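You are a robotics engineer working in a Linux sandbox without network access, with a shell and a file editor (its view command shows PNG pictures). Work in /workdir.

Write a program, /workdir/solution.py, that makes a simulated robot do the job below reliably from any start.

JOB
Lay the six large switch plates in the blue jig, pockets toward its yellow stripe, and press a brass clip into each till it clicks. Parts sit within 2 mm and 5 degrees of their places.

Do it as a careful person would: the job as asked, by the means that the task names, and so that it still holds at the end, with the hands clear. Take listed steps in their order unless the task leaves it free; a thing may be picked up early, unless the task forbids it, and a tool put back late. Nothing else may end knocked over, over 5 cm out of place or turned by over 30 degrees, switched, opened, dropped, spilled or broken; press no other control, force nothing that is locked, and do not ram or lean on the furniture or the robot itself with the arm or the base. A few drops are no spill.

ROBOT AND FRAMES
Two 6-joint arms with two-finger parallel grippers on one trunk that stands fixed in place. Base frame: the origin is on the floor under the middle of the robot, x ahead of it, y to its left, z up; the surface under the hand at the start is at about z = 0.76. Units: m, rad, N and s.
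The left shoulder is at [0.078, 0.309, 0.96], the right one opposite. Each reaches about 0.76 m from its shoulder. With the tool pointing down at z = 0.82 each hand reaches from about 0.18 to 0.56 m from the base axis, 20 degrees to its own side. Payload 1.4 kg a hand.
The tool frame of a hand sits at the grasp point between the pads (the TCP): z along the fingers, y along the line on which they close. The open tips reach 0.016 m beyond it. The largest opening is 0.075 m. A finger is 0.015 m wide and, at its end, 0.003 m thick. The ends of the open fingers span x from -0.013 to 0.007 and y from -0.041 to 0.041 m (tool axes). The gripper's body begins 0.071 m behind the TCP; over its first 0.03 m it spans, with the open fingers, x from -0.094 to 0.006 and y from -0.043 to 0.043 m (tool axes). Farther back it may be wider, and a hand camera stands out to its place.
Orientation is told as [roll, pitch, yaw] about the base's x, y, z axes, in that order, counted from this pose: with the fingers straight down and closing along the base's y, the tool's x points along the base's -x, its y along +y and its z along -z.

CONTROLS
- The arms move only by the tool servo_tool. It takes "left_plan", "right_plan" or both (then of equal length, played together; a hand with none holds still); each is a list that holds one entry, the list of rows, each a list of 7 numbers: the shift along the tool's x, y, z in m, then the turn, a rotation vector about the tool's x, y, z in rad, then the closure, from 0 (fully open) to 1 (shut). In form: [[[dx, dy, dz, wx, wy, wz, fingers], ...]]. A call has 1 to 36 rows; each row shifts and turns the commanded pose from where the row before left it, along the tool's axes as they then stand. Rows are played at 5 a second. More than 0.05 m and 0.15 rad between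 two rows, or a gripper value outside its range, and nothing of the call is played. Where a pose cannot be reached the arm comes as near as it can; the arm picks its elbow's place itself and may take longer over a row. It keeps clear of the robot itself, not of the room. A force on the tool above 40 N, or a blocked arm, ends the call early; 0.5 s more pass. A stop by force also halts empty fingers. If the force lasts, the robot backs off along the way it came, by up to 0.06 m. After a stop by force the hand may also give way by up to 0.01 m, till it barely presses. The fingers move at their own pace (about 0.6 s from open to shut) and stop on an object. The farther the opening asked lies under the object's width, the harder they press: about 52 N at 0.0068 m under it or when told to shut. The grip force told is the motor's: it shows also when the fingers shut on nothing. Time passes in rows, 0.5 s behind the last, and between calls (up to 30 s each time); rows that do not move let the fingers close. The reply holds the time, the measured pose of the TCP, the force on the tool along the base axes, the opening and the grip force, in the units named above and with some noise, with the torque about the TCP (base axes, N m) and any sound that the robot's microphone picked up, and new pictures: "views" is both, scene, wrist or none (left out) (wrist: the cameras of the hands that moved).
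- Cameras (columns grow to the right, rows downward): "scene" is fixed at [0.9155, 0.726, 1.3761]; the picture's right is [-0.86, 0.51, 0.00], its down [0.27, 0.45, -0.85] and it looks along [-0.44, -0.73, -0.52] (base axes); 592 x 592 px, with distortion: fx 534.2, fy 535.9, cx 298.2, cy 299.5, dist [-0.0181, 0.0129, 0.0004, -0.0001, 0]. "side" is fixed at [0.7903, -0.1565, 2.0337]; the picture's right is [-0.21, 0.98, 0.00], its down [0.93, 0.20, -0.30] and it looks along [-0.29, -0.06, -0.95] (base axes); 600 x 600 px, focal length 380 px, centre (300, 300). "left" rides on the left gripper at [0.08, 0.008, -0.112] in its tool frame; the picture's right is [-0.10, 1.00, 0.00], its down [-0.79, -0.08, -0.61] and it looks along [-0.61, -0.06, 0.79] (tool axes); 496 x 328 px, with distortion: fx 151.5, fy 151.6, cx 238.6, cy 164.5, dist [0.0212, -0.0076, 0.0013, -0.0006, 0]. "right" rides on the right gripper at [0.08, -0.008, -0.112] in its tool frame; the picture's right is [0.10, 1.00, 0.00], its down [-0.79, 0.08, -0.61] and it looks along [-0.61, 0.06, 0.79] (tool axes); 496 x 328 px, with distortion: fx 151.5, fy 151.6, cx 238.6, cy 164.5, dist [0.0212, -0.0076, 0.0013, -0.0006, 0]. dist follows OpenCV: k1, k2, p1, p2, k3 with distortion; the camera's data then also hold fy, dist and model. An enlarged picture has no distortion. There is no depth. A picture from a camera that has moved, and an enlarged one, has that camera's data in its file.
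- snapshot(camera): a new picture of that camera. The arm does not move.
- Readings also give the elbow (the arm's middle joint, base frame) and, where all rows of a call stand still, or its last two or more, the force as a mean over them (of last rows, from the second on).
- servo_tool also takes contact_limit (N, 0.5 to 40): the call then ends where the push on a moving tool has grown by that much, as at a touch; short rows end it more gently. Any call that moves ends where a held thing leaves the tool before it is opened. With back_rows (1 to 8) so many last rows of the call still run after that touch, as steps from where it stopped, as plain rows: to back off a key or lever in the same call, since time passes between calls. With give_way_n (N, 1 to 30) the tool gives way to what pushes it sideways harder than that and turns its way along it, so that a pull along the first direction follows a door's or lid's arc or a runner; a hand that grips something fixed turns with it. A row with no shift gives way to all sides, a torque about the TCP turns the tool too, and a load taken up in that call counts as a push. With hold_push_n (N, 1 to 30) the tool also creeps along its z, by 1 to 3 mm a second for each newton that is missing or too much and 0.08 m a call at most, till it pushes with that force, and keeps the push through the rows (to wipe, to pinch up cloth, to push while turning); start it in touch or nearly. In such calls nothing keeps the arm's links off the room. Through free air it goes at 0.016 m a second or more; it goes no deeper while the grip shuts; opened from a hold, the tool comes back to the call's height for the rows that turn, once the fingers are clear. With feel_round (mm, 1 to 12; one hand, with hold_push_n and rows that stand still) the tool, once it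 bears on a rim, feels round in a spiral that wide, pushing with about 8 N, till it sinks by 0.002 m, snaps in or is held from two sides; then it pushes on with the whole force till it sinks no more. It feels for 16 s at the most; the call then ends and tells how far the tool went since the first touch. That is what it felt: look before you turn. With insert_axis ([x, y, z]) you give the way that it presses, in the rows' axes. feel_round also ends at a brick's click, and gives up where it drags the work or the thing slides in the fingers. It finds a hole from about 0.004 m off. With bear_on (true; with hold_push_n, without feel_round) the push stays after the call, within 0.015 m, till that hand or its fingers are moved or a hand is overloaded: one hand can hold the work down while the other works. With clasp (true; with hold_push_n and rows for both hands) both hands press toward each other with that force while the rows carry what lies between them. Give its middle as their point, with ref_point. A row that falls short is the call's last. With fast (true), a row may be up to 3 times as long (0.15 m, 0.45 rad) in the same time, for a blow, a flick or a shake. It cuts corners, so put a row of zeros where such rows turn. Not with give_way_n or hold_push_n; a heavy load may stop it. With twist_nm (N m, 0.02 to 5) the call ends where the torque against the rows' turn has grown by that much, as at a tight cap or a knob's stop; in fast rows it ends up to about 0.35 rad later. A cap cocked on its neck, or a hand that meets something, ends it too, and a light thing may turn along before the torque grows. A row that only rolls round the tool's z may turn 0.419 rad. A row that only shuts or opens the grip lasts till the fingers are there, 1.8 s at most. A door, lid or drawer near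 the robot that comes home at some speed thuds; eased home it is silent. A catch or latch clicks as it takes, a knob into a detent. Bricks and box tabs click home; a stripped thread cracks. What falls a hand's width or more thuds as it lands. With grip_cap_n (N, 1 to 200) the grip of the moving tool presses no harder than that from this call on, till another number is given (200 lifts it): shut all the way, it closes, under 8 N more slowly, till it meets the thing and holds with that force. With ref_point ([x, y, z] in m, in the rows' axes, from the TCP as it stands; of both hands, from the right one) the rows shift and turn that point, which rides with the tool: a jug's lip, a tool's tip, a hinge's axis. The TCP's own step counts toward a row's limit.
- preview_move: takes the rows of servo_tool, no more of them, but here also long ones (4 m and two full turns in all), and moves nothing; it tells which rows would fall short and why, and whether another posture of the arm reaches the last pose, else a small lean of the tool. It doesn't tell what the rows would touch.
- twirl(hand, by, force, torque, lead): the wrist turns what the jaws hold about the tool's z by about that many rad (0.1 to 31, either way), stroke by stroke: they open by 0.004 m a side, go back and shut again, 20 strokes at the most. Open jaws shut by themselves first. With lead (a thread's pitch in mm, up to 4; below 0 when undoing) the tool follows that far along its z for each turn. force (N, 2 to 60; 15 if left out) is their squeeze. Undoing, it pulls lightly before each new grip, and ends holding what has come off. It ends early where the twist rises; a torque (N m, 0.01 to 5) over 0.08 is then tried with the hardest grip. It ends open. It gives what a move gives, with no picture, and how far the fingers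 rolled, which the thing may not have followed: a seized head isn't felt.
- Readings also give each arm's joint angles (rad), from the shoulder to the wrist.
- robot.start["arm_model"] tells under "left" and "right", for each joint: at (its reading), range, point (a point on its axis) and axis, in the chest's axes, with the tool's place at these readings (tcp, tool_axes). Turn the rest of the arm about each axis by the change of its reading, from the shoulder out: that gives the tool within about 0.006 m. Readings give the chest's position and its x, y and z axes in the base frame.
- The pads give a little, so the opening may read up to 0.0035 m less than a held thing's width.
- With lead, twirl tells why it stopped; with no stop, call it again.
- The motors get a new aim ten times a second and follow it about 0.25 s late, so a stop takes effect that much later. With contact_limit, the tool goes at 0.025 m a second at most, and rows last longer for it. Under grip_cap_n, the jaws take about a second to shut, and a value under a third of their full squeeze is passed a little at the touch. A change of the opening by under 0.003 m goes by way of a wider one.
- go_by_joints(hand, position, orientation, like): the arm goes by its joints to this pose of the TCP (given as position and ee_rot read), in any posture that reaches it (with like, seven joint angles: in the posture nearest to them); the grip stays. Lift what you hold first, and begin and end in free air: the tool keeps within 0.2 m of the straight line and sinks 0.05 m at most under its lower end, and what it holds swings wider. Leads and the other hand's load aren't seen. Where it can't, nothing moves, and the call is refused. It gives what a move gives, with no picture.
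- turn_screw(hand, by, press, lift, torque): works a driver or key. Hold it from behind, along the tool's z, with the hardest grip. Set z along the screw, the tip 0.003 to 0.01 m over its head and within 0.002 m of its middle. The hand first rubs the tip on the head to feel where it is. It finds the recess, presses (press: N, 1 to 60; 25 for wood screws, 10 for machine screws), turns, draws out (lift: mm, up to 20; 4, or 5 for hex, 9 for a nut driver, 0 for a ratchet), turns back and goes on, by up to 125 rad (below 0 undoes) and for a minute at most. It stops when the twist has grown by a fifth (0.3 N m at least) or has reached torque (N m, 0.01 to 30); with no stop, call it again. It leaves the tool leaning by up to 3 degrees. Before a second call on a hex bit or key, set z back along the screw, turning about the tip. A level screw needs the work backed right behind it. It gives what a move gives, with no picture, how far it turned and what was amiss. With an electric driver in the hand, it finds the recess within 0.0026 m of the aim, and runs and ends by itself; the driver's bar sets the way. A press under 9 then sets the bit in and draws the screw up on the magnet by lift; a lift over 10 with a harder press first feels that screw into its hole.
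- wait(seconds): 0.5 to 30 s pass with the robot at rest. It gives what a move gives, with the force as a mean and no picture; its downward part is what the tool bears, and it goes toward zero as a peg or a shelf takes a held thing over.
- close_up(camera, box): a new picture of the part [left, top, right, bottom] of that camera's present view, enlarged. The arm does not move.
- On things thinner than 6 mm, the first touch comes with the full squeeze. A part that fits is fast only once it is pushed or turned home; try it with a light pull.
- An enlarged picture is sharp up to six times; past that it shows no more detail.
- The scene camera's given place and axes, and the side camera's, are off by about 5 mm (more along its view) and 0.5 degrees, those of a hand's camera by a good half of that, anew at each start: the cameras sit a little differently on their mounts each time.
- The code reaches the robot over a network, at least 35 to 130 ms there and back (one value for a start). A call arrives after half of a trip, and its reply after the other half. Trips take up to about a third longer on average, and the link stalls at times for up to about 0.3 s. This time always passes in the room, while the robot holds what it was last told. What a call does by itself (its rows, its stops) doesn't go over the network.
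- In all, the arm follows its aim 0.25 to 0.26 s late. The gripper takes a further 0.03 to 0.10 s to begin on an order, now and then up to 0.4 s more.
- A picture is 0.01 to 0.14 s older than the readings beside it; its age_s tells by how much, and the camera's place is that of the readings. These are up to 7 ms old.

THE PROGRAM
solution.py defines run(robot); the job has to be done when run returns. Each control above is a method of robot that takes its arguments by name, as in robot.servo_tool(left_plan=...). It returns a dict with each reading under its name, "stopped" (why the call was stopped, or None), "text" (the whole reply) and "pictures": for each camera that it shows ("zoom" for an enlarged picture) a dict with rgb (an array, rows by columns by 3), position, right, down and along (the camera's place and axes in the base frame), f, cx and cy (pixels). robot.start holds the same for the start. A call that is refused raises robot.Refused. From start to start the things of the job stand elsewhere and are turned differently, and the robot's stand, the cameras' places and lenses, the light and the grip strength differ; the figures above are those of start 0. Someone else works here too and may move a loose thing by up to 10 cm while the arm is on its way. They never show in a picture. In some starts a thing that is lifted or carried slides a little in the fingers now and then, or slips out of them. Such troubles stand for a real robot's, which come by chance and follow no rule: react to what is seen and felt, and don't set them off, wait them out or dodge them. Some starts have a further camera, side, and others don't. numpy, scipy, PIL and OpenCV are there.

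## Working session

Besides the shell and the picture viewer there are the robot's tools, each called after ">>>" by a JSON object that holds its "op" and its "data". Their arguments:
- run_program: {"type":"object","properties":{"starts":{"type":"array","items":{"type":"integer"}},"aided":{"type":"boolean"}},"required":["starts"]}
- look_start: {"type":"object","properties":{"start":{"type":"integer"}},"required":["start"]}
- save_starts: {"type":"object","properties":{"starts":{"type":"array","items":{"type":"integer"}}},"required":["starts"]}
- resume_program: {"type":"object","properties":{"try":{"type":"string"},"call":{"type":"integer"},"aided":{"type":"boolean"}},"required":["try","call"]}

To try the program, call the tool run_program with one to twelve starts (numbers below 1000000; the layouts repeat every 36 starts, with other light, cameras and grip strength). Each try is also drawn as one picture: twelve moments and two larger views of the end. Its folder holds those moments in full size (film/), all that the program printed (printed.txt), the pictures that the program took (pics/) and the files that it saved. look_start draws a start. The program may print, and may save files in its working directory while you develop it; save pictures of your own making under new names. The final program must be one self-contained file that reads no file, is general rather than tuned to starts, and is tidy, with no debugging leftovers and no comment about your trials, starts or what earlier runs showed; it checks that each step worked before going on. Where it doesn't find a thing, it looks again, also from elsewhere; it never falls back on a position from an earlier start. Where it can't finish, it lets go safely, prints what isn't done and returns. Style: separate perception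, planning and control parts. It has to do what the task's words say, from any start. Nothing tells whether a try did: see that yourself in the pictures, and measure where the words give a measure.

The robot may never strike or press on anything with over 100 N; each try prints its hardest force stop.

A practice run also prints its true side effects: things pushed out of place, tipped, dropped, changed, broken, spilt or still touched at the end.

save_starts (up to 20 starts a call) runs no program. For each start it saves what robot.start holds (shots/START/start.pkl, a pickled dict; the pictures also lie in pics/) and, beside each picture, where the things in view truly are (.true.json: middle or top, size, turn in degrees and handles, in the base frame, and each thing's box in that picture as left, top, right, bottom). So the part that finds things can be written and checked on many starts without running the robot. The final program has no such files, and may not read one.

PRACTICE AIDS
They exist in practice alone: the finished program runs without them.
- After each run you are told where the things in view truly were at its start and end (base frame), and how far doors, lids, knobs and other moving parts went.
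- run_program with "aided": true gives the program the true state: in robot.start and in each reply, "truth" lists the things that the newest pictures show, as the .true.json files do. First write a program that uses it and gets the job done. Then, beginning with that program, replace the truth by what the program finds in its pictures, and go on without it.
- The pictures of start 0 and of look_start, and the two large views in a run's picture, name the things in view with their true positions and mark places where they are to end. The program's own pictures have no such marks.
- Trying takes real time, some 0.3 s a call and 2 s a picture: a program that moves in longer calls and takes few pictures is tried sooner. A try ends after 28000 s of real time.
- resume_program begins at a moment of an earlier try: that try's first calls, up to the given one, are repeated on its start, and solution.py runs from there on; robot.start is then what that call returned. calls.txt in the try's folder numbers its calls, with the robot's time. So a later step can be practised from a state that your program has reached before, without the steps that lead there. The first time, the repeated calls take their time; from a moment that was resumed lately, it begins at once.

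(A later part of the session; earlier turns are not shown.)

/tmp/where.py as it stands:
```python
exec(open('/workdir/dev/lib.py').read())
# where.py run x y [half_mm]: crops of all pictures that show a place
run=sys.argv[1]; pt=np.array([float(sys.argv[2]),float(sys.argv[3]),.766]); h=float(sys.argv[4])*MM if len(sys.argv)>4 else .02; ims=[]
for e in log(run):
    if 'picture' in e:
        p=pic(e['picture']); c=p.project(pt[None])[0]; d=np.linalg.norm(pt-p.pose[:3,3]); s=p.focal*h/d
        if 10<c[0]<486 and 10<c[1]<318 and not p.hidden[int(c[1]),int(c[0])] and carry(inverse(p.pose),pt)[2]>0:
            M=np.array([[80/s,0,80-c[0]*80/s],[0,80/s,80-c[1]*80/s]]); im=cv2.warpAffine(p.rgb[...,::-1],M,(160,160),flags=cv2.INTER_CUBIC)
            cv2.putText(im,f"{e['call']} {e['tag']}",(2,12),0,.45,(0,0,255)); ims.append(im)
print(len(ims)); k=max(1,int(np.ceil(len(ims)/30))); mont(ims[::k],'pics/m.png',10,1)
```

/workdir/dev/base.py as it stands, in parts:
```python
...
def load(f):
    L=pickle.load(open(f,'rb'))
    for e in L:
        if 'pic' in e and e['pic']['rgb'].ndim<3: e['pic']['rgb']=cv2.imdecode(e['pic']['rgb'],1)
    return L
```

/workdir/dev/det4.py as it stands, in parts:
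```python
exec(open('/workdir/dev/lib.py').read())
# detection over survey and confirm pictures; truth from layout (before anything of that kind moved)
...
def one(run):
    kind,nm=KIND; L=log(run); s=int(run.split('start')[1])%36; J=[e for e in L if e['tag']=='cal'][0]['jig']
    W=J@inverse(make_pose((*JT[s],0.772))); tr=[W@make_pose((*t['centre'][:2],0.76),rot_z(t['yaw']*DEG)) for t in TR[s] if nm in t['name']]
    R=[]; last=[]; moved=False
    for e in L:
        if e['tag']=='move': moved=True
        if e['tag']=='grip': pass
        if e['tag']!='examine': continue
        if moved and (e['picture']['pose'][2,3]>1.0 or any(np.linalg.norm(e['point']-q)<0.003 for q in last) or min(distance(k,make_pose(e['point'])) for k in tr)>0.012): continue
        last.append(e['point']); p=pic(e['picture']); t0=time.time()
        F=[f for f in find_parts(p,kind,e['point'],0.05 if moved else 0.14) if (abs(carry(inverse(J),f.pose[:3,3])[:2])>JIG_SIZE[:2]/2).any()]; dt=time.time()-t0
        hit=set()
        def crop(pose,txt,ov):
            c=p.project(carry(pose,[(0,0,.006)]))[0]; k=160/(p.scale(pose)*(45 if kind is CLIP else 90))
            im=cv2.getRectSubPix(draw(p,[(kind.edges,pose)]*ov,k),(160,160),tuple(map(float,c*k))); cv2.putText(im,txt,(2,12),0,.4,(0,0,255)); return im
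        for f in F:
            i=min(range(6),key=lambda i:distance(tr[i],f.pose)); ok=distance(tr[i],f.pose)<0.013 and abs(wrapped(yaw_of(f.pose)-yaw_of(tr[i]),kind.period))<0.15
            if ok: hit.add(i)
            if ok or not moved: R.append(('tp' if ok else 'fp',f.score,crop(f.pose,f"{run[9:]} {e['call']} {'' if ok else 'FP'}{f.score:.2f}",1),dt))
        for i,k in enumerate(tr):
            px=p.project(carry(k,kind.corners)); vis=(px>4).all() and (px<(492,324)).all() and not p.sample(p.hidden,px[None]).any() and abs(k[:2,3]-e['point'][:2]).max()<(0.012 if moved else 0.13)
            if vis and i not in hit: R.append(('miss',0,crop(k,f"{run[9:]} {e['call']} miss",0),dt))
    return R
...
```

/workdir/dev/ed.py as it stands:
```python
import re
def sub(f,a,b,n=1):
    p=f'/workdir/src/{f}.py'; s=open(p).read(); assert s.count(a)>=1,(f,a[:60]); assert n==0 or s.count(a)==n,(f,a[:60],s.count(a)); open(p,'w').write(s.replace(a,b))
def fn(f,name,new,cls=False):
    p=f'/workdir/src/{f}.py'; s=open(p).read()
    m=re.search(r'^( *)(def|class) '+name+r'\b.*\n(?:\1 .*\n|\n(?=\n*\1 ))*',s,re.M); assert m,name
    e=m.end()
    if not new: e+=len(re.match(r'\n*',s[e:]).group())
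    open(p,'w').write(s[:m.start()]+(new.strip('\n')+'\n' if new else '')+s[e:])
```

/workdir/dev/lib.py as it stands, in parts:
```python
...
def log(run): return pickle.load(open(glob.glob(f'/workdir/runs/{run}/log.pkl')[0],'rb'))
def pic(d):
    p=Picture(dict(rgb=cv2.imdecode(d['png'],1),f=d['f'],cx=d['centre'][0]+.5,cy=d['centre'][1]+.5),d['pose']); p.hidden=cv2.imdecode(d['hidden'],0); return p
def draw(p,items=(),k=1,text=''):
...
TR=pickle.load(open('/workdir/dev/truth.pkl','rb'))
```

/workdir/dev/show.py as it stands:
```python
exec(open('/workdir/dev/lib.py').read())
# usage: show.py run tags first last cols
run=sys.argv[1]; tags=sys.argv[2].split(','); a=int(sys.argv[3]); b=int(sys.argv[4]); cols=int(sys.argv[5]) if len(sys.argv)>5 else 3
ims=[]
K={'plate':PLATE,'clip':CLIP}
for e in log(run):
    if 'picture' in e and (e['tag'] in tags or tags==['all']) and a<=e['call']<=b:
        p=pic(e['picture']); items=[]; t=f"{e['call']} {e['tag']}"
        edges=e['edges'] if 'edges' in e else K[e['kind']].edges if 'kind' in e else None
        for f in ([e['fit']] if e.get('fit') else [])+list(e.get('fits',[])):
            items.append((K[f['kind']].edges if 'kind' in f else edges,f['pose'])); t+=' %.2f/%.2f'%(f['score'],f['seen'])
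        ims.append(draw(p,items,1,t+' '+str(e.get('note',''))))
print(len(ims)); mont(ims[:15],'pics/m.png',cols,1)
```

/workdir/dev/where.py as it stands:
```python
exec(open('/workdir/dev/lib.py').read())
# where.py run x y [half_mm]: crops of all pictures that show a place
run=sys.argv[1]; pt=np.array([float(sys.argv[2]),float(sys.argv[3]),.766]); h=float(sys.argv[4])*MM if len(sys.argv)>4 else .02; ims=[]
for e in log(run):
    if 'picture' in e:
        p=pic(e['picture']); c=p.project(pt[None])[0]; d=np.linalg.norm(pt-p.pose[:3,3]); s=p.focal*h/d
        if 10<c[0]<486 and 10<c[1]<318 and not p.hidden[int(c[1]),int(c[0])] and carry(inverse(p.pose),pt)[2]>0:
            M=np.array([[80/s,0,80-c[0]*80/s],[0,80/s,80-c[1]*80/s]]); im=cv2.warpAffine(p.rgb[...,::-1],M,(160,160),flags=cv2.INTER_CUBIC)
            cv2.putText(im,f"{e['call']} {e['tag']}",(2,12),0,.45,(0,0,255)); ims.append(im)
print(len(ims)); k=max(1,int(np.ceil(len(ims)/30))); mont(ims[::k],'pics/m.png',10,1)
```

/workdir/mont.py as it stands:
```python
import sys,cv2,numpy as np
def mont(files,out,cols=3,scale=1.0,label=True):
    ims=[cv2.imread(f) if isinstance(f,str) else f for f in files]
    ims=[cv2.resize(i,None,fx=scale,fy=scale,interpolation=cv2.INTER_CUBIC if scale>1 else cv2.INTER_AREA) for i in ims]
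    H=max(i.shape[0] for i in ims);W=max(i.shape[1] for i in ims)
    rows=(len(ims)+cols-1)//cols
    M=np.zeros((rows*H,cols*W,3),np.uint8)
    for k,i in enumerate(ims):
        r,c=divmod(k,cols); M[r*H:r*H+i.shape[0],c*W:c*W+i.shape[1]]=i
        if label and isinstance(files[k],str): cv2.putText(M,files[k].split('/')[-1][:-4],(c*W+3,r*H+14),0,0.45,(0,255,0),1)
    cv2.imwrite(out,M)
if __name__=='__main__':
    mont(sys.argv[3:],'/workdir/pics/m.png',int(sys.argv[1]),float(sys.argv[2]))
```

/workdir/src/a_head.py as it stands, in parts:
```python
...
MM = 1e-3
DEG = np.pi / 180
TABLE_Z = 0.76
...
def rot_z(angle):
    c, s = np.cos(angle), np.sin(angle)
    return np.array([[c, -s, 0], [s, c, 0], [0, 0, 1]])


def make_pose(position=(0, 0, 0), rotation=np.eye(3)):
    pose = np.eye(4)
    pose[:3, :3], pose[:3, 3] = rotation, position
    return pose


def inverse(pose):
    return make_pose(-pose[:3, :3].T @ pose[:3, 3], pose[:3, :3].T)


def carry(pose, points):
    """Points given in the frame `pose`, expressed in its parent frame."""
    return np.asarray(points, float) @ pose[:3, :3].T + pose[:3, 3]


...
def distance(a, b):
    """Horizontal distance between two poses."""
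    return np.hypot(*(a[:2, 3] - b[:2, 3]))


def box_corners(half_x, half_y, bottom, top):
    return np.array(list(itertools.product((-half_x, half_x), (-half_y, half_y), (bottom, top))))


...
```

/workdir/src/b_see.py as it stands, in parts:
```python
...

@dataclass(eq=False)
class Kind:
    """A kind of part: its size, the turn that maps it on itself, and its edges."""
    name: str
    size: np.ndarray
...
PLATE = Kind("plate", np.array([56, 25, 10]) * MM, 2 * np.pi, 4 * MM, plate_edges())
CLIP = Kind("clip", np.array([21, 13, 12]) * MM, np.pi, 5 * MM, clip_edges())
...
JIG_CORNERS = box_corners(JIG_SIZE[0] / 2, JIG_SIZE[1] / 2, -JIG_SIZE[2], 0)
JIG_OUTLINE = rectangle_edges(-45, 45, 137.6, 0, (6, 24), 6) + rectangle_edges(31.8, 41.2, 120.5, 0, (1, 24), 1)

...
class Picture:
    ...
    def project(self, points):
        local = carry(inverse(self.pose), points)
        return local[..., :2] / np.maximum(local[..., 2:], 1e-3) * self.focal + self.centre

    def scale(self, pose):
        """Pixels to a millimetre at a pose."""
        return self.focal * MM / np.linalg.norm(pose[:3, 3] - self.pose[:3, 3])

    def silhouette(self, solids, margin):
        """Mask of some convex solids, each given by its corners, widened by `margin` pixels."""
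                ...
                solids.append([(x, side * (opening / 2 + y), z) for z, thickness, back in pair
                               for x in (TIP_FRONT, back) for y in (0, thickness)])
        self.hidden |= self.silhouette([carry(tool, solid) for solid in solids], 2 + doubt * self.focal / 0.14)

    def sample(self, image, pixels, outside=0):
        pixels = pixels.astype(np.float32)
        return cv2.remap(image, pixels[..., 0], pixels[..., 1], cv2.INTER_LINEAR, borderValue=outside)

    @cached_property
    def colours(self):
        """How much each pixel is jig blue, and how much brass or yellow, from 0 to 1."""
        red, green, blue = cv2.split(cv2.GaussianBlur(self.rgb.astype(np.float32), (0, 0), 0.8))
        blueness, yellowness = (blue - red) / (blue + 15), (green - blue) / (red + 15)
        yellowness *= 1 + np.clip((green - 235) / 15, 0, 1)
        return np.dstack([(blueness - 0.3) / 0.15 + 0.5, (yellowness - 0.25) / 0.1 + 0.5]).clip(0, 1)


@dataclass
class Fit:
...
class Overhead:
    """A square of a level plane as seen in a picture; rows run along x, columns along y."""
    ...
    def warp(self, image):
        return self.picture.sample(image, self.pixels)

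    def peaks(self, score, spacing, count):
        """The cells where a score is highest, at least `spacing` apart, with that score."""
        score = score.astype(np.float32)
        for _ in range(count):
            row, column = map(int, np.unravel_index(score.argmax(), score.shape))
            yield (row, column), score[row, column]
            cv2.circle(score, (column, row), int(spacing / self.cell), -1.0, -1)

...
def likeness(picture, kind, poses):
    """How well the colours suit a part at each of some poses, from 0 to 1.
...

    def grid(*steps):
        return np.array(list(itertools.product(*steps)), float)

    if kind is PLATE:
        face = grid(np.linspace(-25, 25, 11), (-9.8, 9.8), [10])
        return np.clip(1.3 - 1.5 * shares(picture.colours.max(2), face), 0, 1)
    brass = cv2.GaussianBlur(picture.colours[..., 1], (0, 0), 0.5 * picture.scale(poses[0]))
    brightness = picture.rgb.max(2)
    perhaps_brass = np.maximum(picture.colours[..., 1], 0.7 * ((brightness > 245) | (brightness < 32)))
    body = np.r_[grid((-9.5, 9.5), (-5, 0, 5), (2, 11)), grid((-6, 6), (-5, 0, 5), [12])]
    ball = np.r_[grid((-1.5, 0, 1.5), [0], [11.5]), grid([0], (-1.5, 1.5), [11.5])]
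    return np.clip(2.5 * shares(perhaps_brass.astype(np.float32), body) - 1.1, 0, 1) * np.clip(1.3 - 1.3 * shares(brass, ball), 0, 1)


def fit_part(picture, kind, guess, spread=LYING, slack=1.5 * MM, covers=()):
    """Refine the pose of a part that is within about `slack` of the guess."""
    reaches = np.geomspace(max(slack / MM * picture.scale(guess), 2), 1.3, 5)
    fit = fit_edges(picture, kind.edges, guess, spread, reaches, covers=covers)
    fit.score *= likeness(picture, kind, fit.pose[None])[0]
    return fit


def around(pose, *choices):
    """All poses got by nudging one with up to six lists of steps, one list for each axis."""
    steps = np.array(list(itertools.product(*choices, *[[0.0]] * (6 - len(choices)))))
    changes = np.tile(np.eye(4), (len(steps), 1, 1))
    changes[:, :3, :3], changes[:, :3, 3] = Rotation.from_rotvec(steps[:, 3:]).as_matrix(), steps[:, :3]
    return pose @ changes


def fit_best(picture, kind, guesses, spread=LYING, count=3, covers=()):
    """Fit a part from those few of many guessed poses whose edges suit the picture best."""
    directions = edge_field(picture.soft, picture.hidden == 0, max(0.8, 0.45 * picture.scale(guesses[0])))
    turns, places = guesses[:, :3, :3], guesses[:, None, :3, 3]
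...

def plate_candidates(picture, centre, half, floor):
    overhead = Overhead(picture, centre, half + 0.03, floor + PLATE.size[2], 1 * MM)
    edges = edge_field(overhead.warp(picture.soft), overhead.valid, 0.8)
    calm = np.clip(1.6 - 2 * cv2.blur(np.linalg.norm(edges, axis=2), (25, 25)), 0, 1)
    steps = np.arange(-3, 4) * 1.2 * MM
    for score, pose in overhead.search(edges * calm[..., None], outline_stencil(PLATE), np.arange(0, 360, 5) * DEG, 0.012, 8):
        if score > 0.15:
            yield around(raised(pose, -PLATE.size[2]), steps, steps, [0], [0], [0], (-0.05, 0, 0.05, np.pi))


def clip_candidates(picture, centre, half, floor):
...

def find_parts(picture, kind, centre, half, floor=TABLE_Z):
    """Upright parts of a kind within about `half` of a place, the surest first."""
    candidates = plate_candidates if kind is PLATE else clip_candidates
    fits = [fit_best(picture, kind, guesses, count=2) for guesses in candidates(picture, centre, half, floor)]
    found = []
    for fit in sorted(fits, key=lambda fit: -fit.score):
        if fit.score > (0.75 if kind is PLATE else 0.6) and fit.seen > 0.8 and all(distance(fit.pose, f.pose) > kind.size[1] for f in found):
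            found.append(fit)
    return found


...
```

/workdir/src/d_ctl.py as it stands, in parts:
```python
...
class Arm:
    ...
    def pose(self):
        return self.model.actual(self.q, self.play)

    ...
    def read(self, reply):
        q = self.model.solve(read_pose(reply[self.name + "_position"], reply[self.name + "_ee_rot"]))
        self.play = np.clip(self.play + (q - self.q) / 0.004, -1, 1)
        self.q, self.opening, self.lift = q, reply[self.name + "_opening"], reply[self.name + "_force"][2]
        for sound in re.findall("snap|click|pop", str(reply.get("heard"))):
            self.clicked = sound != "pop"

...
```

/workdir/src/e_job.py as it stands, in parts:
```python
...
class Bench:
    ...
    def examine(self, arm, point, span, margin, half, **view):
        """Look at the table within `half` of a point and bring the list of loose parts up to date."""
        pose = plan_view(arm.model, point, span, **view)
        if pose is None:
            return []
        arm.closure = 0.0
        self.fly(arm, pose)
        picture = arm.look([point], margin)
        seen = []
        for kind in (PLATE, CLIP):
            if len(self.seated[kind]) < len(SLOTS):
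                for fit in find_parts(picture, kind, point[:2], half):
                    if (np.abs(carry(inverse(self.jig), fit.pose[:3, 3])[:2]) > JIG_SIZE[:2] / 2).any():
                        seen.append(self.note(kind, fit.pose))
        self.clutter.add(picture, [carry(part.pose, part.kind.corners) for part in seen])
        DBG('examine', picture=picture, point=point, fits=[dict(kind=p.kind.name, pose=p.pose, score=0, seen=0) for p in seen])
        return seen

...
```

View /workdir/pics/m.png

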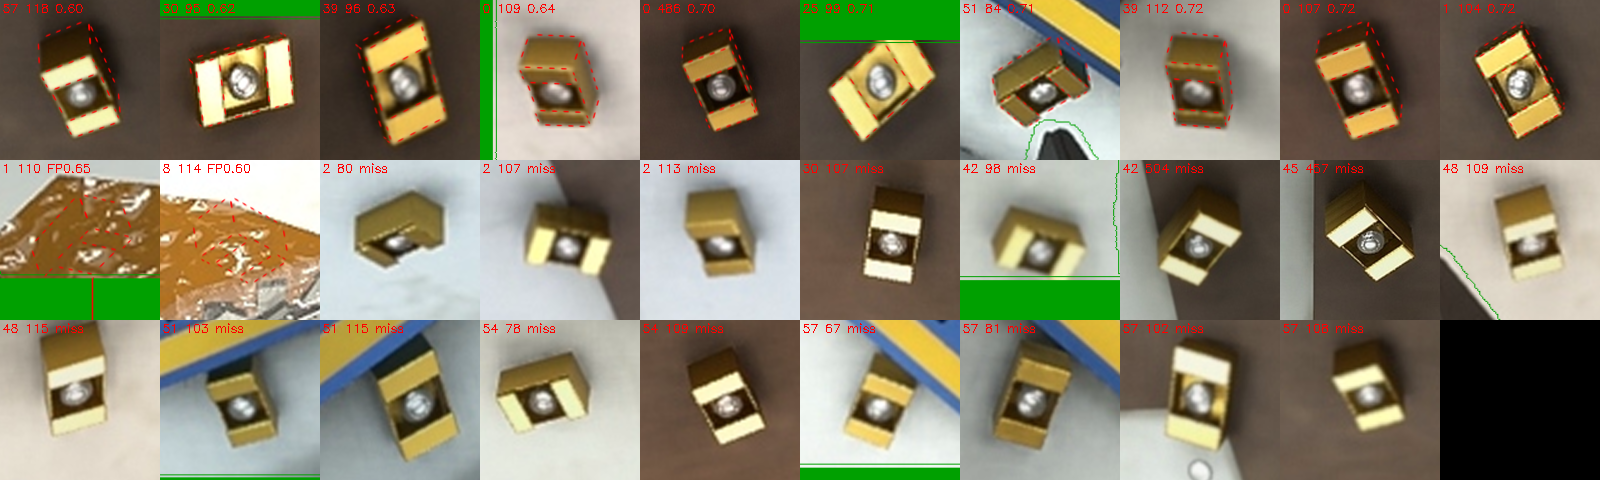

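```bash
cd /workdir && cat > /tmp/m1.py <<'EOF'
exec(open('/workdir/dev/lib.py').read())
JT=pickle.load(open('dev/jigtrue.pkl','rb'))
cases=[('017_start2',80),('017_start2',107),('017_start2',113),('017_start30',107),('018_start42',98),('018_start42',504),('018_start45',457),('018_start48',109),('018_start48',115),('018_start51',103),('018_start51',115),('018_start54',78),('018_start54',109),('018_start57',67),('018_start57',81),('018_start57',102),('018_start57',108),('018_start39',550),('018_start51',448)]
S=[]
for run,c in cases:
    L=log(run); s=int(run.split('start')[1])%36; J=[e for e in L if e['tag']=='cal'][0]['jig']; W=J@inverse(make_pose((*JT[s],0.772)))
    e=[e for e in L if e['tag']=='examine' and e['call']==c][0]
    S.append((run,c,e,[W@make_pose((*t['centre'][:2],0.76),rot_z(t['yaw']*DEG)) for t in TR[s] if 'brass' in t['name']],J))
pickle.dump(S,open('/tmp/clipmiss.pkl','wb'))
EOF
python3 /tmp/m1.py; cat > /tmp/m2.py <<'EOF'
exec(open('/workdir/dev/lib.py').read())
ims=[]
for run,c,e,tr,J in pickle.load(open('/tmp/clipmiss.pkl','rb')):
    p=pic(e['picture']); half=0.05 if c>200 else 0.14
    C=list(clip_candidates(p,e['point'],half,TABLE_Z))
    for k in tr:
        px=p.project(carry(k,CLIP.corners))
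        if not((px>4).all() and (px<(492,324)).all() and not p.sample(p.hidden,px[None]).any() and abs(k[:2,3]-e['point'][:2]).max()<(0.012 if c>200 else 0.13)): continue
        g=min(C,key=lambda g:distance(g[len(g)//2],k)); f=fit_best(p,CLIP,g,count=2)
        if f.score>0.7 and distance(f.pose,k)<0.013: continue
        st=np.arange(-12,13)*MM; t=fit_best(p,CLIP,around(k,st,st,[0],[0],[0],(-.05,0,.05)),count=8)
        print(run[9:],c,'cand off %.0f'%(np.hypot(*(g[:,:2,3].mean(0)-t.pose[:2,3]))*1e3),'found %.2f'%f.score,'d %.1f'%(distance(f.pose,t.pose)*1e3),'best %.2f like %.2f z %.1f scale %.1f'%(t.score,likeness(p,CLIP,t.pose[None])[0],(t.pose[2,3]-TABLE_Z)*1e3,p.scale(k)))
        cc=p.project(carry(t.pose,[(0,0,.006)]))[0]; kk=200/(p.scale(k)*36)
        im=cv2.getRectSubPix(draw(p,[(CLIP.edges,t.pose)],kk),(200,200),tuple(map(float,cc*kk))); cv2.putText(im,f'{run[9:]} {c}',(2,12),0,.4,(0,0,255)); ims.append(im)
mont(ims,'pics/m.png',7,1)
EOF
python3 /tmp/m2.py
```

```text
2 80 cand off 7 found 0.57 d 0.6 best 0.61 like 0.76 z -1.6 scale 1.3
2 107 cand off 3 found 0.47 d 0.2 best 0.49 like 0.52 z -0.5 scale 1.5
2 113 cand off 7 found 0.55 d 0.7 best 0.59 like 0.75 z -1.4 scale 1.6
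30 107 cand off 3 found 0.51 d 0.4 best 0.52 like 0.58 z -0.7 scale 1.6
42 98 cand off 5 found 0.43 d 0.3 best 0.44 like 0.48 z -1.5 scale 1.5
42 504 cand off 8 found 0.25 d 2.1 best 0.28 like 0.55 z -1.0 scale 2.8
45 457 cand off 10 found 0.19 d 6.6 best 0.35 like 0.57 z -0.8 scale 2.8
48 109 cand off 8 found 0.24 d 0.0 best 0.26 like 0.38 z -0.1 scale 1.4
48 115 cand off 4 found 0.24 d 0.5 best 0.21 like 0.38 z -0.6 scale 1.8
51 103 cand off 32 found 0.04 d 40.0 best 0.71 like 0.88 z -0.4 scale 1.5
51 115 cand off 24 found 0.42 d 16.0 best 0.93 like 0.98 z -0.9 scale 1.7
54 78 cand off 1 found 0.29 d 4.5 best 0.33 like 0.73 z -0.0 scale 1.6
54 109 cand off 5 found 0.51 d 0.1 best 0.51 like 0.57 z -0.4 scale 1.5
57 67 cand off 19 found 0.58 d 15.5 best 0.78 like 0.86 z -0.1 scale 1.5
57 81 cand off 29 found 0.10 d 19.3 best 0.85 like 1.00 z 0.1 scale 1.7
57 102 cand off 5 found 0.24 d 0.0 best 0.24 like 0.30 z -0.8 scale 1.7
57 108 cand off 7 found 0.34 d 1.0 best 0.37 like 0.46 z 0.1 scale 1.5
```

View /workdir/pics/m.png

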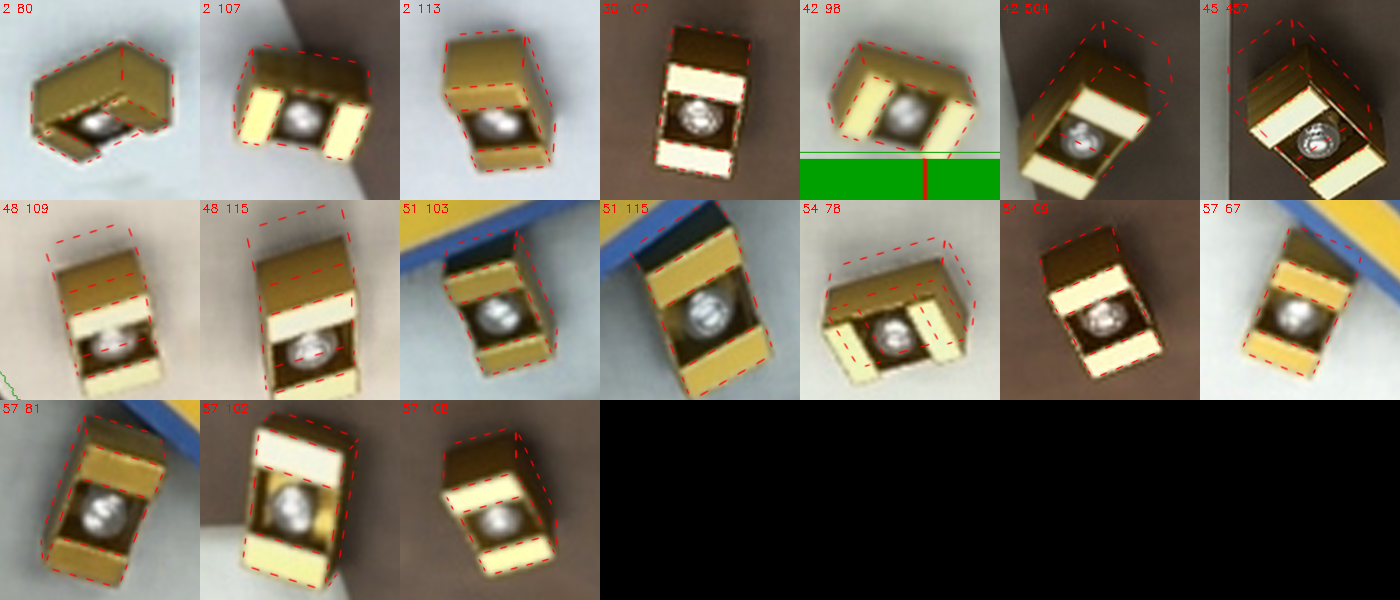

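```bash
cd /workdir && cat > /tmp/e3.py <<'EOF'
exec(open('/workdir/dev/ed.py').read())
sub('b_see','''        yellowness *= 1 + np.clip((green - 235) / 15, 0, 1)
''','')
sub('b_see','''

@dataclass
class Fit:''','''
    @cached_property
    def glare(self):
        """Where the picture is so bright that brass would lose its colour."""
        green = cv2.GaussianBlur(self.rgb[..., 1], (0, 0), 0.8).astype(np.float32)
        return np.clip((green / max(green.max(), 200) - 0.8) / 0.08, 0, 1)


@dataclass
class Fit:''')
fn('b_see','likeness','''
def grid(*steps):
    """All combinations of some coordinates given in mm."""
    return np.array(list(itertools.product(*steps))) * MM


def likeness(picture, kind, poses):
    """How well the colours suit a part at each of some poses, from 0 to 1.

    A plate has a plain rim that is neither blue nor brass.  A clip has two plain
    brass posts with a steel ball between them, and brass sides that may be dark.
    """
    def values(image, points):
        pixels = picture.project(np.einsum("nij,ej->nei", poses[:, :3, :3], points) + poses[:, None, :3, 3])
        return np.ma.array(picture.sample(image, pixels), mask=picture.sample(picture.hidden, pixels, 1) > 0)

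    def grade(image, points, worst, best):
        return np.clip((values(image, points).mean(1).filled(best) - worst) / (best - worst), 0, 1)

    scale = picture.scale(poses[0])
    grey = picture.soft.mean(2)
    roughness = np.abs(grey - cv2.GaussianBlur(grey, (0, 0), 1.2 * scale))
    if kind is PLATE:
        rim = np.r_[grid(np.linspace(-24, 24, 13), (-9.7, 9.7), [10]), grid((-24, 24), (-5, 0, 5), [10])]
        return grade(picture.colours.max(2), rim, 0.85, 0.2) * grade(roughness, rim, 0.05, 0.022)
    brass = picture.colours[..., 1]
    posts = grid((-9, -6.5, 6.5, 9), (-4.5, 0, 4.5), [12])
    sides = grid((-9, 0, 9), (-5, 5), [3])
    ball = np.r_[grid((-1.5, 0, 1.5), [0], [11.5]), grid([0], (-1.5, 1.5), [11.5])]
    return (grade(np.maximum(brass, picture.glare), posts, 0.4, 0.8)
            * grade(np.maximum(np.maximum(brass, picture.glare), grey < 0.42), sides, 0.2, 0.6)
            * grade(cv2.GaussianBlur(brass, (0, 0), 0.5 * scale), ball, 1.0, 0.35))
''')
fn('b_see','clip_candidates','''
def clip_candidates(picture, centre, half, floor, jig):
    overhead = Overhead(picture, centre, half + 0.02, floor + CLIP.size[2] / 2, 1 * MM)
    brass = overhead.warp(picture.colours[..., 1] * (picture.silhouette([carry(jig, STRIPE)], 2) == 0))
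    blobs = cv2.GaussianBlur(brass, (0, 0), 6) - cv2.GaussianBlur(brass, (0, 0), 16)
    steps = np.arange(-7, 8) * 1.2 * MM
    for cell, score in overhead.peaks(blobs, 0.014, 10):
        if score > 0.12:
            start = make_pose((*overhead.points[cell][:2], floor))
            yield around(start, steps, steps, [0], [0], [0], np.arange(0, 180, 10) * DEG)
''')
sub('b_see','JIG_OUTLINE =','STRIPE = box_corners(6.5 * MM, 0.123, 0, 0) + (36.5 * MM, 0, 0)\nJIG_OUTLINE =')
sub('b_see','def plate_candidates(picture, centre, half, floor):','def plate_candidates(picture, centre, half, floor, jig):')
sub('b_see','def find_parts(picture, kind, centre, half, floor=TABLE_Z):','def find_parts(picture, kind, centre, half, jig, floor=TABLE_Z):')
sub('b_see','candidates(picture, centre, half, floor)]','candidates(picture, centre, half, floor, jig)]')
sub('e_job','find_parts(picture, kind, point[:2], half)','find_parts(picture, kind, point[:2], half, self.jig)')
EOF
python3 /tmp/e3.py; sed -i 's/half,TABLE_Z))/half,TABLE_Z,J))/' /tmp/m2.py; sed -i "s/0.05 if moved else 0.14)/0.05 if moved else 0.14,J)/" dev/det4.py; python3 /tmp/m2.py; python3 - <<'EOF'
exec(open('/workdir/dev/lib.py').read())
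print([(t['name'][:5],t['centre'][:2]) for t in TR[9] if 'brass' in t['name']])
EOF
python3 dev/where.py 018_start45 0.257 0.44 40
```

```text
2 80 cand off 8 found 0.44 d 8.4 best 0.52 like 0.61 z -2.7 scale 1.3
2 113 cand off 6 found 0.69 d 0.1 best 0.67 like 0.88 z -0.6 scale 1.6
[('brass', [0.257, 0.44]), ('brass', [0.551, 0.347]), ('brass', [0.441, 0.375]), ('brass', [0.452, 0.253]), ('brass', [0.472, 0.08]), ('brass', [0.622, 0.385])]
2
```

View /workdir/pics/m.png

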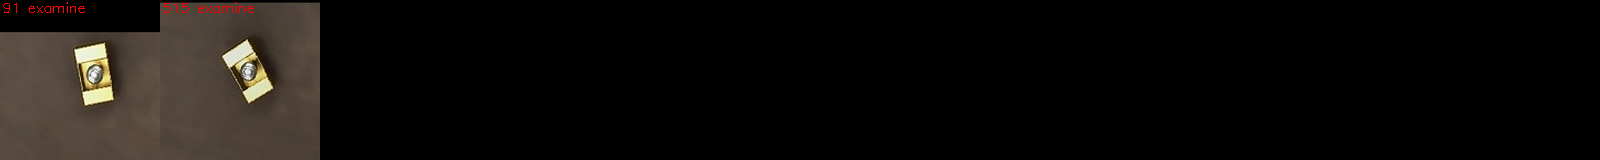

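```bash
cd /workdir && time python3 dev/det4.py clip $(cd runs; ls -d 018_*; echo 017_start1 017_start8 017_start30) && cp pics/m.png pics/m1.png && python3 dev/det4.py plate $(cd runs; ls -d 018_*) && python3 -c "
import cv2,numpy as np
a,b=cv2.imread('pics/m1.png'),cv2.imread('pics/m.png'); cv2.imwrite('pics/m.png',np.vstack([a,b]))"
```

```text
tp 215 [0.619 0.661 0.758 0.891] fp 0 [] miss 0 time 1.2075348687726397
tp 138 [0.759 0.766 0.798 0.94 ] fp 1 [0.79] miss 1 time 1.1294822062764849
real	2m3.471s
user	3m38.921s
sys	0m14.534s
```

View /workdir/pics/m.png

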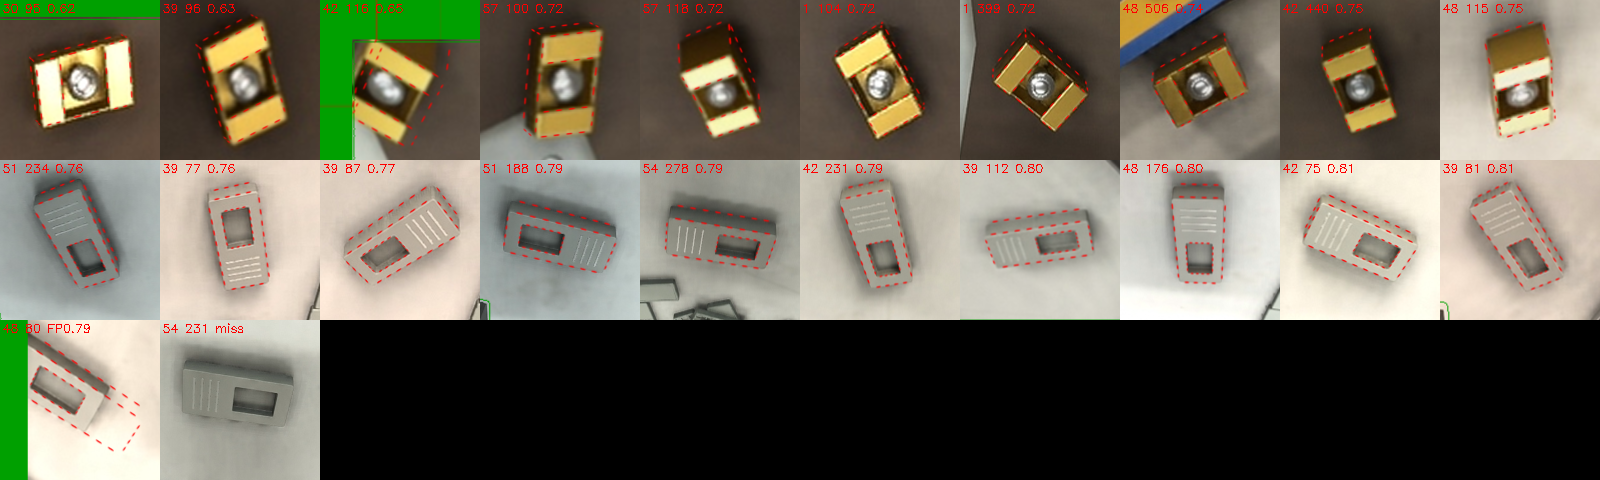

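```bash
cd /workdir && cat > /tmp/slips.py <<'EOF'
exec(open('/workdir/dev/lib.py').read())
for r in sorted(glob.glob('runs/*/log.pkl')):
    run=r.split('/')[1]
    if int(run[:3])<11: continue
    try: L=log(run)
    except Exception: continue
    n=sum(e['tag']=='grip' for e in L); out=[]; k=0
    for i,e in enumerate(L):
        if e['tag']=='grip': g=e; k+=1
        if e['tag']=='move': mv=e
        if e['tag']=='call' and 'left the tool' in str(e['r'].get('stopped')):
            nm='left' if 'left_plan' in e['kw'] else 'right'
            out.append(f"call {e['call']} grip#{k} {mv['kind']} +{e['t']-g['t']:.1f}s from {mv['pose'][:2,3]} at {np.array(e['r'][nm+'_position'])} goal {mv['goal'][:2,3]} heard {e['r'].get('heard')}")
    if n: print(run,n,out) if out else print(run[:3]+'/'+run[9:],n,end='; ')
EOF
python3 /tmp/slips.py
```

```text
012/25 2; 013_start14 14 ['call 170 grip#3 plate +3.4s from [ 0.491 -0.293] at [ 0.473 -0.21   0.813] goal [ 0.385 -0.041] heard None']
013/25 12; 017_start0 13 ['call 156 grip#2 plate +3.3s from [ 0.427 -0.314] at [ 0.396 -0.116  0.812] goal [ 0.386 -0.115] heard None', 'call 202 grip#5 plate +2.9s from [ 0.546 -0.11 ] at [ 0.43  -0.017  0.818] goal [0.386 0.011] heard None', 'call 216 grip#6 plate +3.0s from [ 0.497 -0.074] at [0.395 0.019 0.813] goal [0.386 0.011] heard None']
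017/1 13; 017/14 16; 017/2 16; 017/25 11; 017/30 12; 017/7 15; 017/8 16; 018/39 13; 018/42 14; 018/45 13; 018/48 19; 018/51 11; 018/54 13; 018/57 15; 018/60 14; 
```

```bash
cd /workdir && python3 dev/trace.py 017_start0 120 235 | cut -c1-420; python3 dev/trace.py 013_start14 158 172 | cut -c1-420; python3 - <<'EOF'
exec(open('/workdir/dev/lib.py').read())
for run,c in (('017_start0',156),('017_start0',202),('013_start14',170)):
  for e in log(run):
    if e['tag']=='call' and e['call'] in(c-1,c): r=e['r']; print(e['call'],len(list(e['kw'].values())[0][0]),r['t'],r['right_opening'],r['right_gripper_force'],r['right_force'])
EOF
```

```text
122 t272 plate r q0 t0 a0 g7.0 [0.500 -0.193 0.760]>3 hov 0.79[-2.8 2.9 -0.2] a[0.1 2.6 -0.5]q-0.18 a[0.0 -0.8 -1.0] a[-0.6 -0.8 0.1] grip[-0.4 -0.9 0.1] o-1.0 h0.85 j1.00[-1.2 -0.9 -2.2] a[1.5 -0.5 0.7]q-0.08 a[-0.9 -0.4 -1.7] a[0.1 -0.0 0.2] h1.00 IN[1.1 -0.5 4.7] h0.96 a[0.4 0.8 -0.5]q-0.09 h0.88 IN[-1.3 -0.5 2.4] insp0.91[-0.0 -0.1 0.3][18 -1 -2] 
149 t328 plate r q0 t0 a0 g7.0 [0.427 -0.314 0.760]>1 hov 0.96[0.2 -1.0 -0.1] a[1.2 1.0 -1.1]q0.07 a[-0.2 -1.1 -0.5] grip[-2.0 -1.0 -0.5] o-0.9 <156 stopped in row 13 (right hand): the held thing left the tool; the commanded pose is now the measured one> 
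  156 SETBACK the right arm stopped: stopped in row 13 (right hand): the held thing left the tool; the commanded pose is now the measured one 
161 t353 plate r q0 t0 a0 g7.0 [0.432 -0.457 0.760]>0 hov 0.97[-1.1 1.8 -0.1] a[1.1 3.2 -1.4]q0.05 a[-0.1 0.7 -0.4] grip[0.0 0.7 -0.4] o-1.1 h0.97 a[2.9 0.9 -0.2]q0.24 a[0.5 0.6 -0.9] h0.88 IN[-1.0 -0.4 1.9] insp0.91[-0.4 -0.2 0.4][22 3 2] 
180 t393 plate r q0 t0 a0 g7.0 [0.571 -0.398 0.760]>1 hov 0.62[-3.8 -3.7 -0.1] a[-0.1 3.2 -2.4]q-0.76 a[0.3 1.2 -0.4] grip[0.5 1.2 -0.6] o-25.0 
  186 SETBACK the fingers did not close on the plate 
  192 SETBACK a plate is no longer where it was 
194 t424 plate r q0 t18 a0 g7.0 [0.546 -0.110 0.760]>4 hov 0.56[-2.8 -3.6 -0.2] a[-0.4 -0.0 -2.8]q-0.64 a[-1.8 0.1 -1.1] a[0.7 -0.4 0.6] grip[0.8 -0.2 0.6] o-1.3 <202 stopped in row 12 (right hand): the held thing left the tool; the commanded pose is now the measured one> 
  202 SETBACK the right arm stopped: stopped in row 12 (right hand): the held thing left the tool; the commanded pose is now the measured one 
209 t458 plate r q1 t0 a0 g7.0 [0.497 -0.074 0.760]>4 hov 0.80[2.4 -4.1 -0.2] a[-4.3 3.3 0.5]q-0.44 a[0.9 0.4 0.7] grip[0.5 0.5 0.7] o-1.0 <216 stopped in row 11 (right hand): the held thing left the tool; the commanded pose is now the measured one> 
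  216 SETBACK the right arm stopped: stopped in row 11 (right hand): the held thing left the tool; the commanded pose is now the measured one 
insp0.89[0.0 -0.5 -0.1][1 3 0] 
164 t353 plate r q1 t0 a0 g5.0 [0.491 -0.293 0.758]>4 hov 0.92[-0.9 -2.1 -0.4] grip[1.1 0.4 1.2] o-1.1 <170 stopped in row 13 (right hand): the held thing left the tool; the commanded pose is now the measured one> 
  170 SETBACK the right arm stopped: stopped in row 13 (right hand): the held thing left the tool; the commanded pose is now the measured one 
155 3 340.1 0.0241 52.1 [-2.3, -0.6, -0.6]
156 13 343.4 0.0002 39.9 [1.7, 1.0, -0.2]
201 3 440.1 0.0237 52.5 [-0.1, -0.7, 2.0]
202 14 443.0 0.0001 40.2 [-1.8, -2.0, 0.0]
169 3 362.8 0.0549 59.4 [-1.1, -0.6, 2.3]
170 32 366.2 0.0 44.9 [2.4, -0.4, 0.1]
```

```bash
cd /workdir && python3 dev/trace.py 018_start48 593 690 | cut -c1-1300; python3 - <<'EOF'
exec(open('/workdir/dev/lib.py').read())
import collections
for r in sorted(glob.glob('runs/018*/log.pkl')):
    out=[]
    for e in log(r.split('/')[1]):
        if e['tag']=='floor': fl=e
        if e['tag']=='press' and e['clicked']: out.append(f"{e['depth']*1e3:.0f}:{e['lift']:.0f}N")
    print(out,end=' ')
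EOF
python3 dev/show.py 018_start48 floor,held,hover 593 690 3
```

```text
593 t1193 clip l q0 t15 a0 g8.0 [0.482 0.039 0.760]>0 hov 0.88[-0.8 -0.2 -0.1] a[-2.0 -0.1 -0.2]q-0.49 a[-1.6 -0.2 0.1]q-0.50 grip[-1.9 1.6 -0.0] o-1.5 h0.78 j0.82[-0.9 -0.6 -2.1] a[0.9 0.2 2.9]q-0.01 a[-0.2 0.5 1.0] h0.43 IN[0.0 -0.2 1.5] p10:4N p16:6N p22:7N p28:11N p34:13N a[-3.7 -1.1 -5.8]q-0.54 a[2.4 0.3 3.9] a[-0.4 -0.3 -0.4] grip[-0.7 0.8 -1.2] o-1.2 p10:5N p16:6N p22:10N p28:11N p34:12N a[-2.4 0.6 -2.9]q-0.51 a[1.6 0.9 1.8] a[0.6 0.2 1.2] a[0.1 0.6 0.2] grip[-0.8 1.6 0.6] o-1.2 p10:2N p16:6N p22:9N p28:11N p34:12N h0.84[-1.7 -0.1 0.0][-0 350 1] a[3.8 -0.2 1.9]q0.50 
  653 SETBACK the clip did not click 
661 t1324 clip r q0 t0 a0 g8.0 [0.302 -0.057 0.760]>0 hov 0.90[-0.4 1.9 0.1] a[0.1 0.8 -0.4]q0.47 a[0.4 0.6 -0.8]q0.47 grip[-1.0 -0.3 -1.2] o-1.3 h0.82 a[1.1 -0.5 0.6]q0.20 h0.50 j0.73[-0.5 0.9 -0.7] IN[0.9 -0.6 -0.0] p10:2N <681 heard: snap> p16:5Nclick insp0.78[-0.1 -0.3 -0.1][-12 -19 -0] 
['16:6N', '16:5N', '16:3N', '16:2N', '16:3N'] ['10:3N', '16:5N', '16:4N', '16:6N', '22:6N'] ['16:3N', '16:6N', '16:8N'] ['16:4N', '16:5N', '22:8N', '16:6N', '16:4N', '16:5N'] ['16:7N', '22:9N', '22:7N'] ['10:3N', '10:1N', '10:1N', '16:4N'] ['16:4N', '16:4N', '22:6N', '16:8N', '16:2N', '22:7N'] ['16:1N', '16:1N', '16:4N', '22:8N', '22:8N', '22:6N'] 9
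```

View /workdir/pics/m.png

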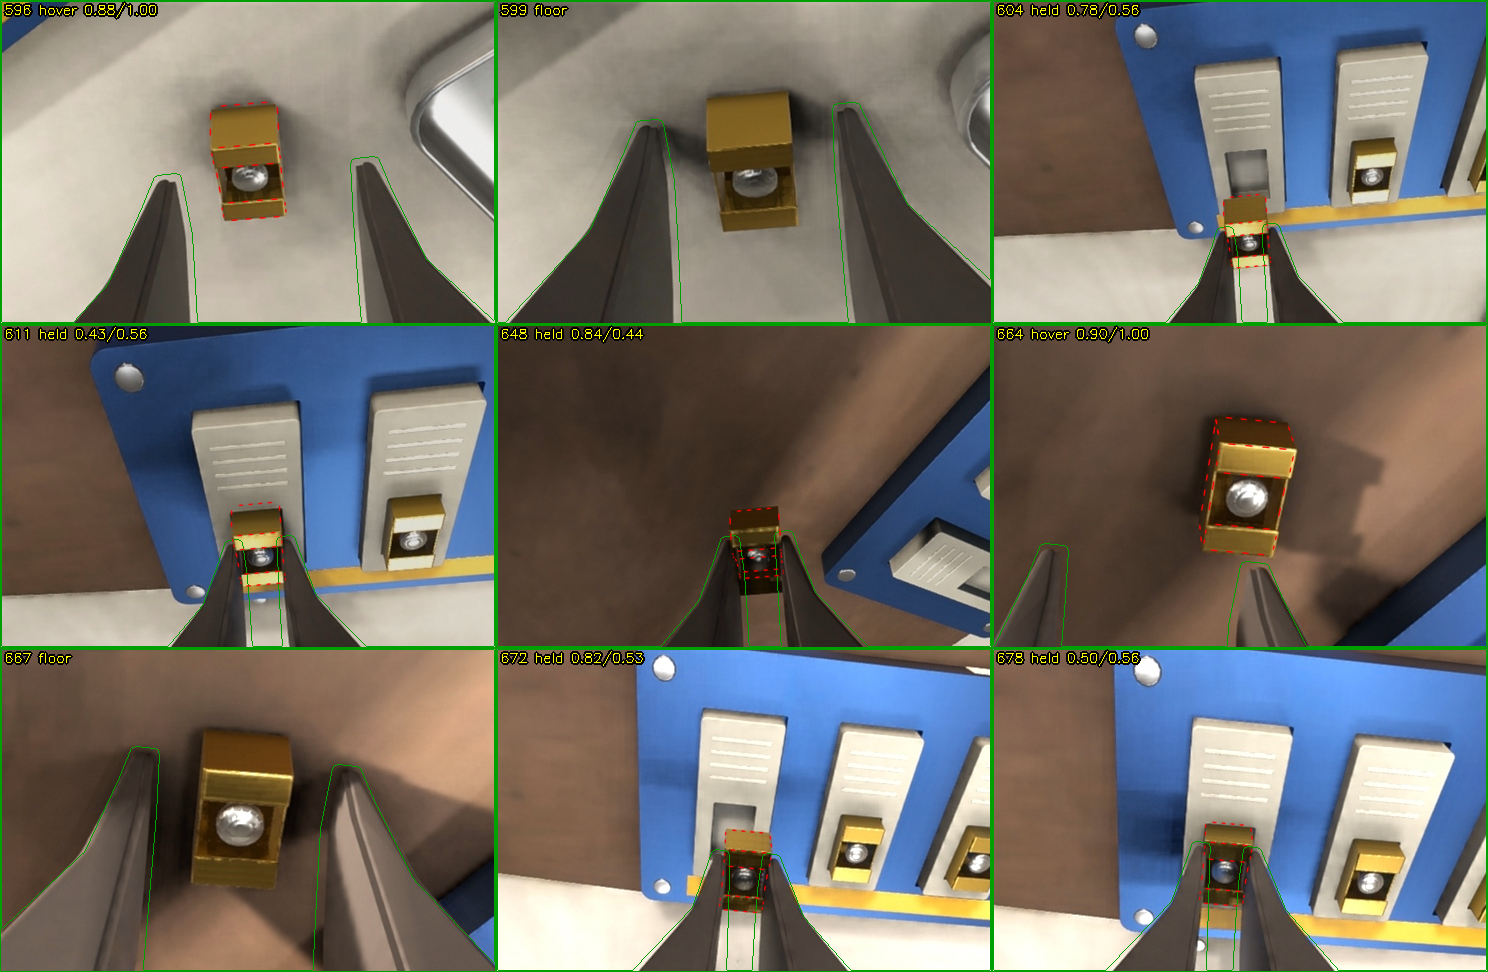

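```bash
cd /workdir && ls runs/018_start45 runs/018_start45/film | head -30; python3 - <<'EOF'
exec(open('/workdir/dev/lib.py').read())
JT=pickle.load(open('dev/jigtrue.pkl','rb'))
import collections
D=collections.defaultdict(list)
for s in TR:
    for t in TR[s]: D[t['name']].append((*t['centre'],*t.get('size',(0,0,0))))
for n,v in D.items(): v=np.array(v); print(n,len(v),v[:,:3].min(0),v[:,:3].max(0),v[0,3:])
import cv2
a=cv2.imread('start0/pics/000_scene.png'); b=cv2.imread('start0/pics/000_side.png'); cv2.imwrite('pics/m.png',np.hstack([a,b[:592]]))
EOF
```

```text
runs/018_start45:
calls.txt
film
film.png
log.pkl
pics
printed.txt
solution.py

runs/018_start45/film:
00_0s.png
01_40s.png
02_83s.png
03_132s.png
04_195s.png
05_288s.png
06_364s.png
07_507s.png
08_705s.png
09_872s.png
10_1021s.png
11_1185s.png
large switch plate 216 [ 0.427 -0.542  0.765] [0.717 0.052 0.765] [0.056 0.025 0.01 ]
brass contact clip 216 [ 0.253 -0.261  0.766] [0.714 0.494 0.766] [0.021 0.013 0.012]
contact clip 75 [ 0.51  -0.06   0.765] [0.577 0.186 0.765] [0.014 0.008 0.003]
microfibre cloth 11 [ 0.307 -0.838  0.763] [ 0.358 -0.688  0.763] [0. 0. 0.]
press lever 10 [ 0.566 -0.771  1.047] [ 0.616 -0.621  1.047] [0. 0. 0.]
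press ram 3 [ 0.63  -0.664  0.96 ] [ 0.63  -0.664  0.96 ] [0. 0. 0.]
steel clip dish 7 [0.53  0.025 0.765] [0.53  0.175 0.765] [0.11  0.08  0.011]
assembled switch plate 9 [ 0.624 -0.308  0.762] [ 0.639 -0.158  0.762] [0.037 0.017 0.005]
moulded switch plate 11 [ 0.649 -0.106  0.762] [0.666 0.145 0.767] [0.037 0.017 0.005]
```

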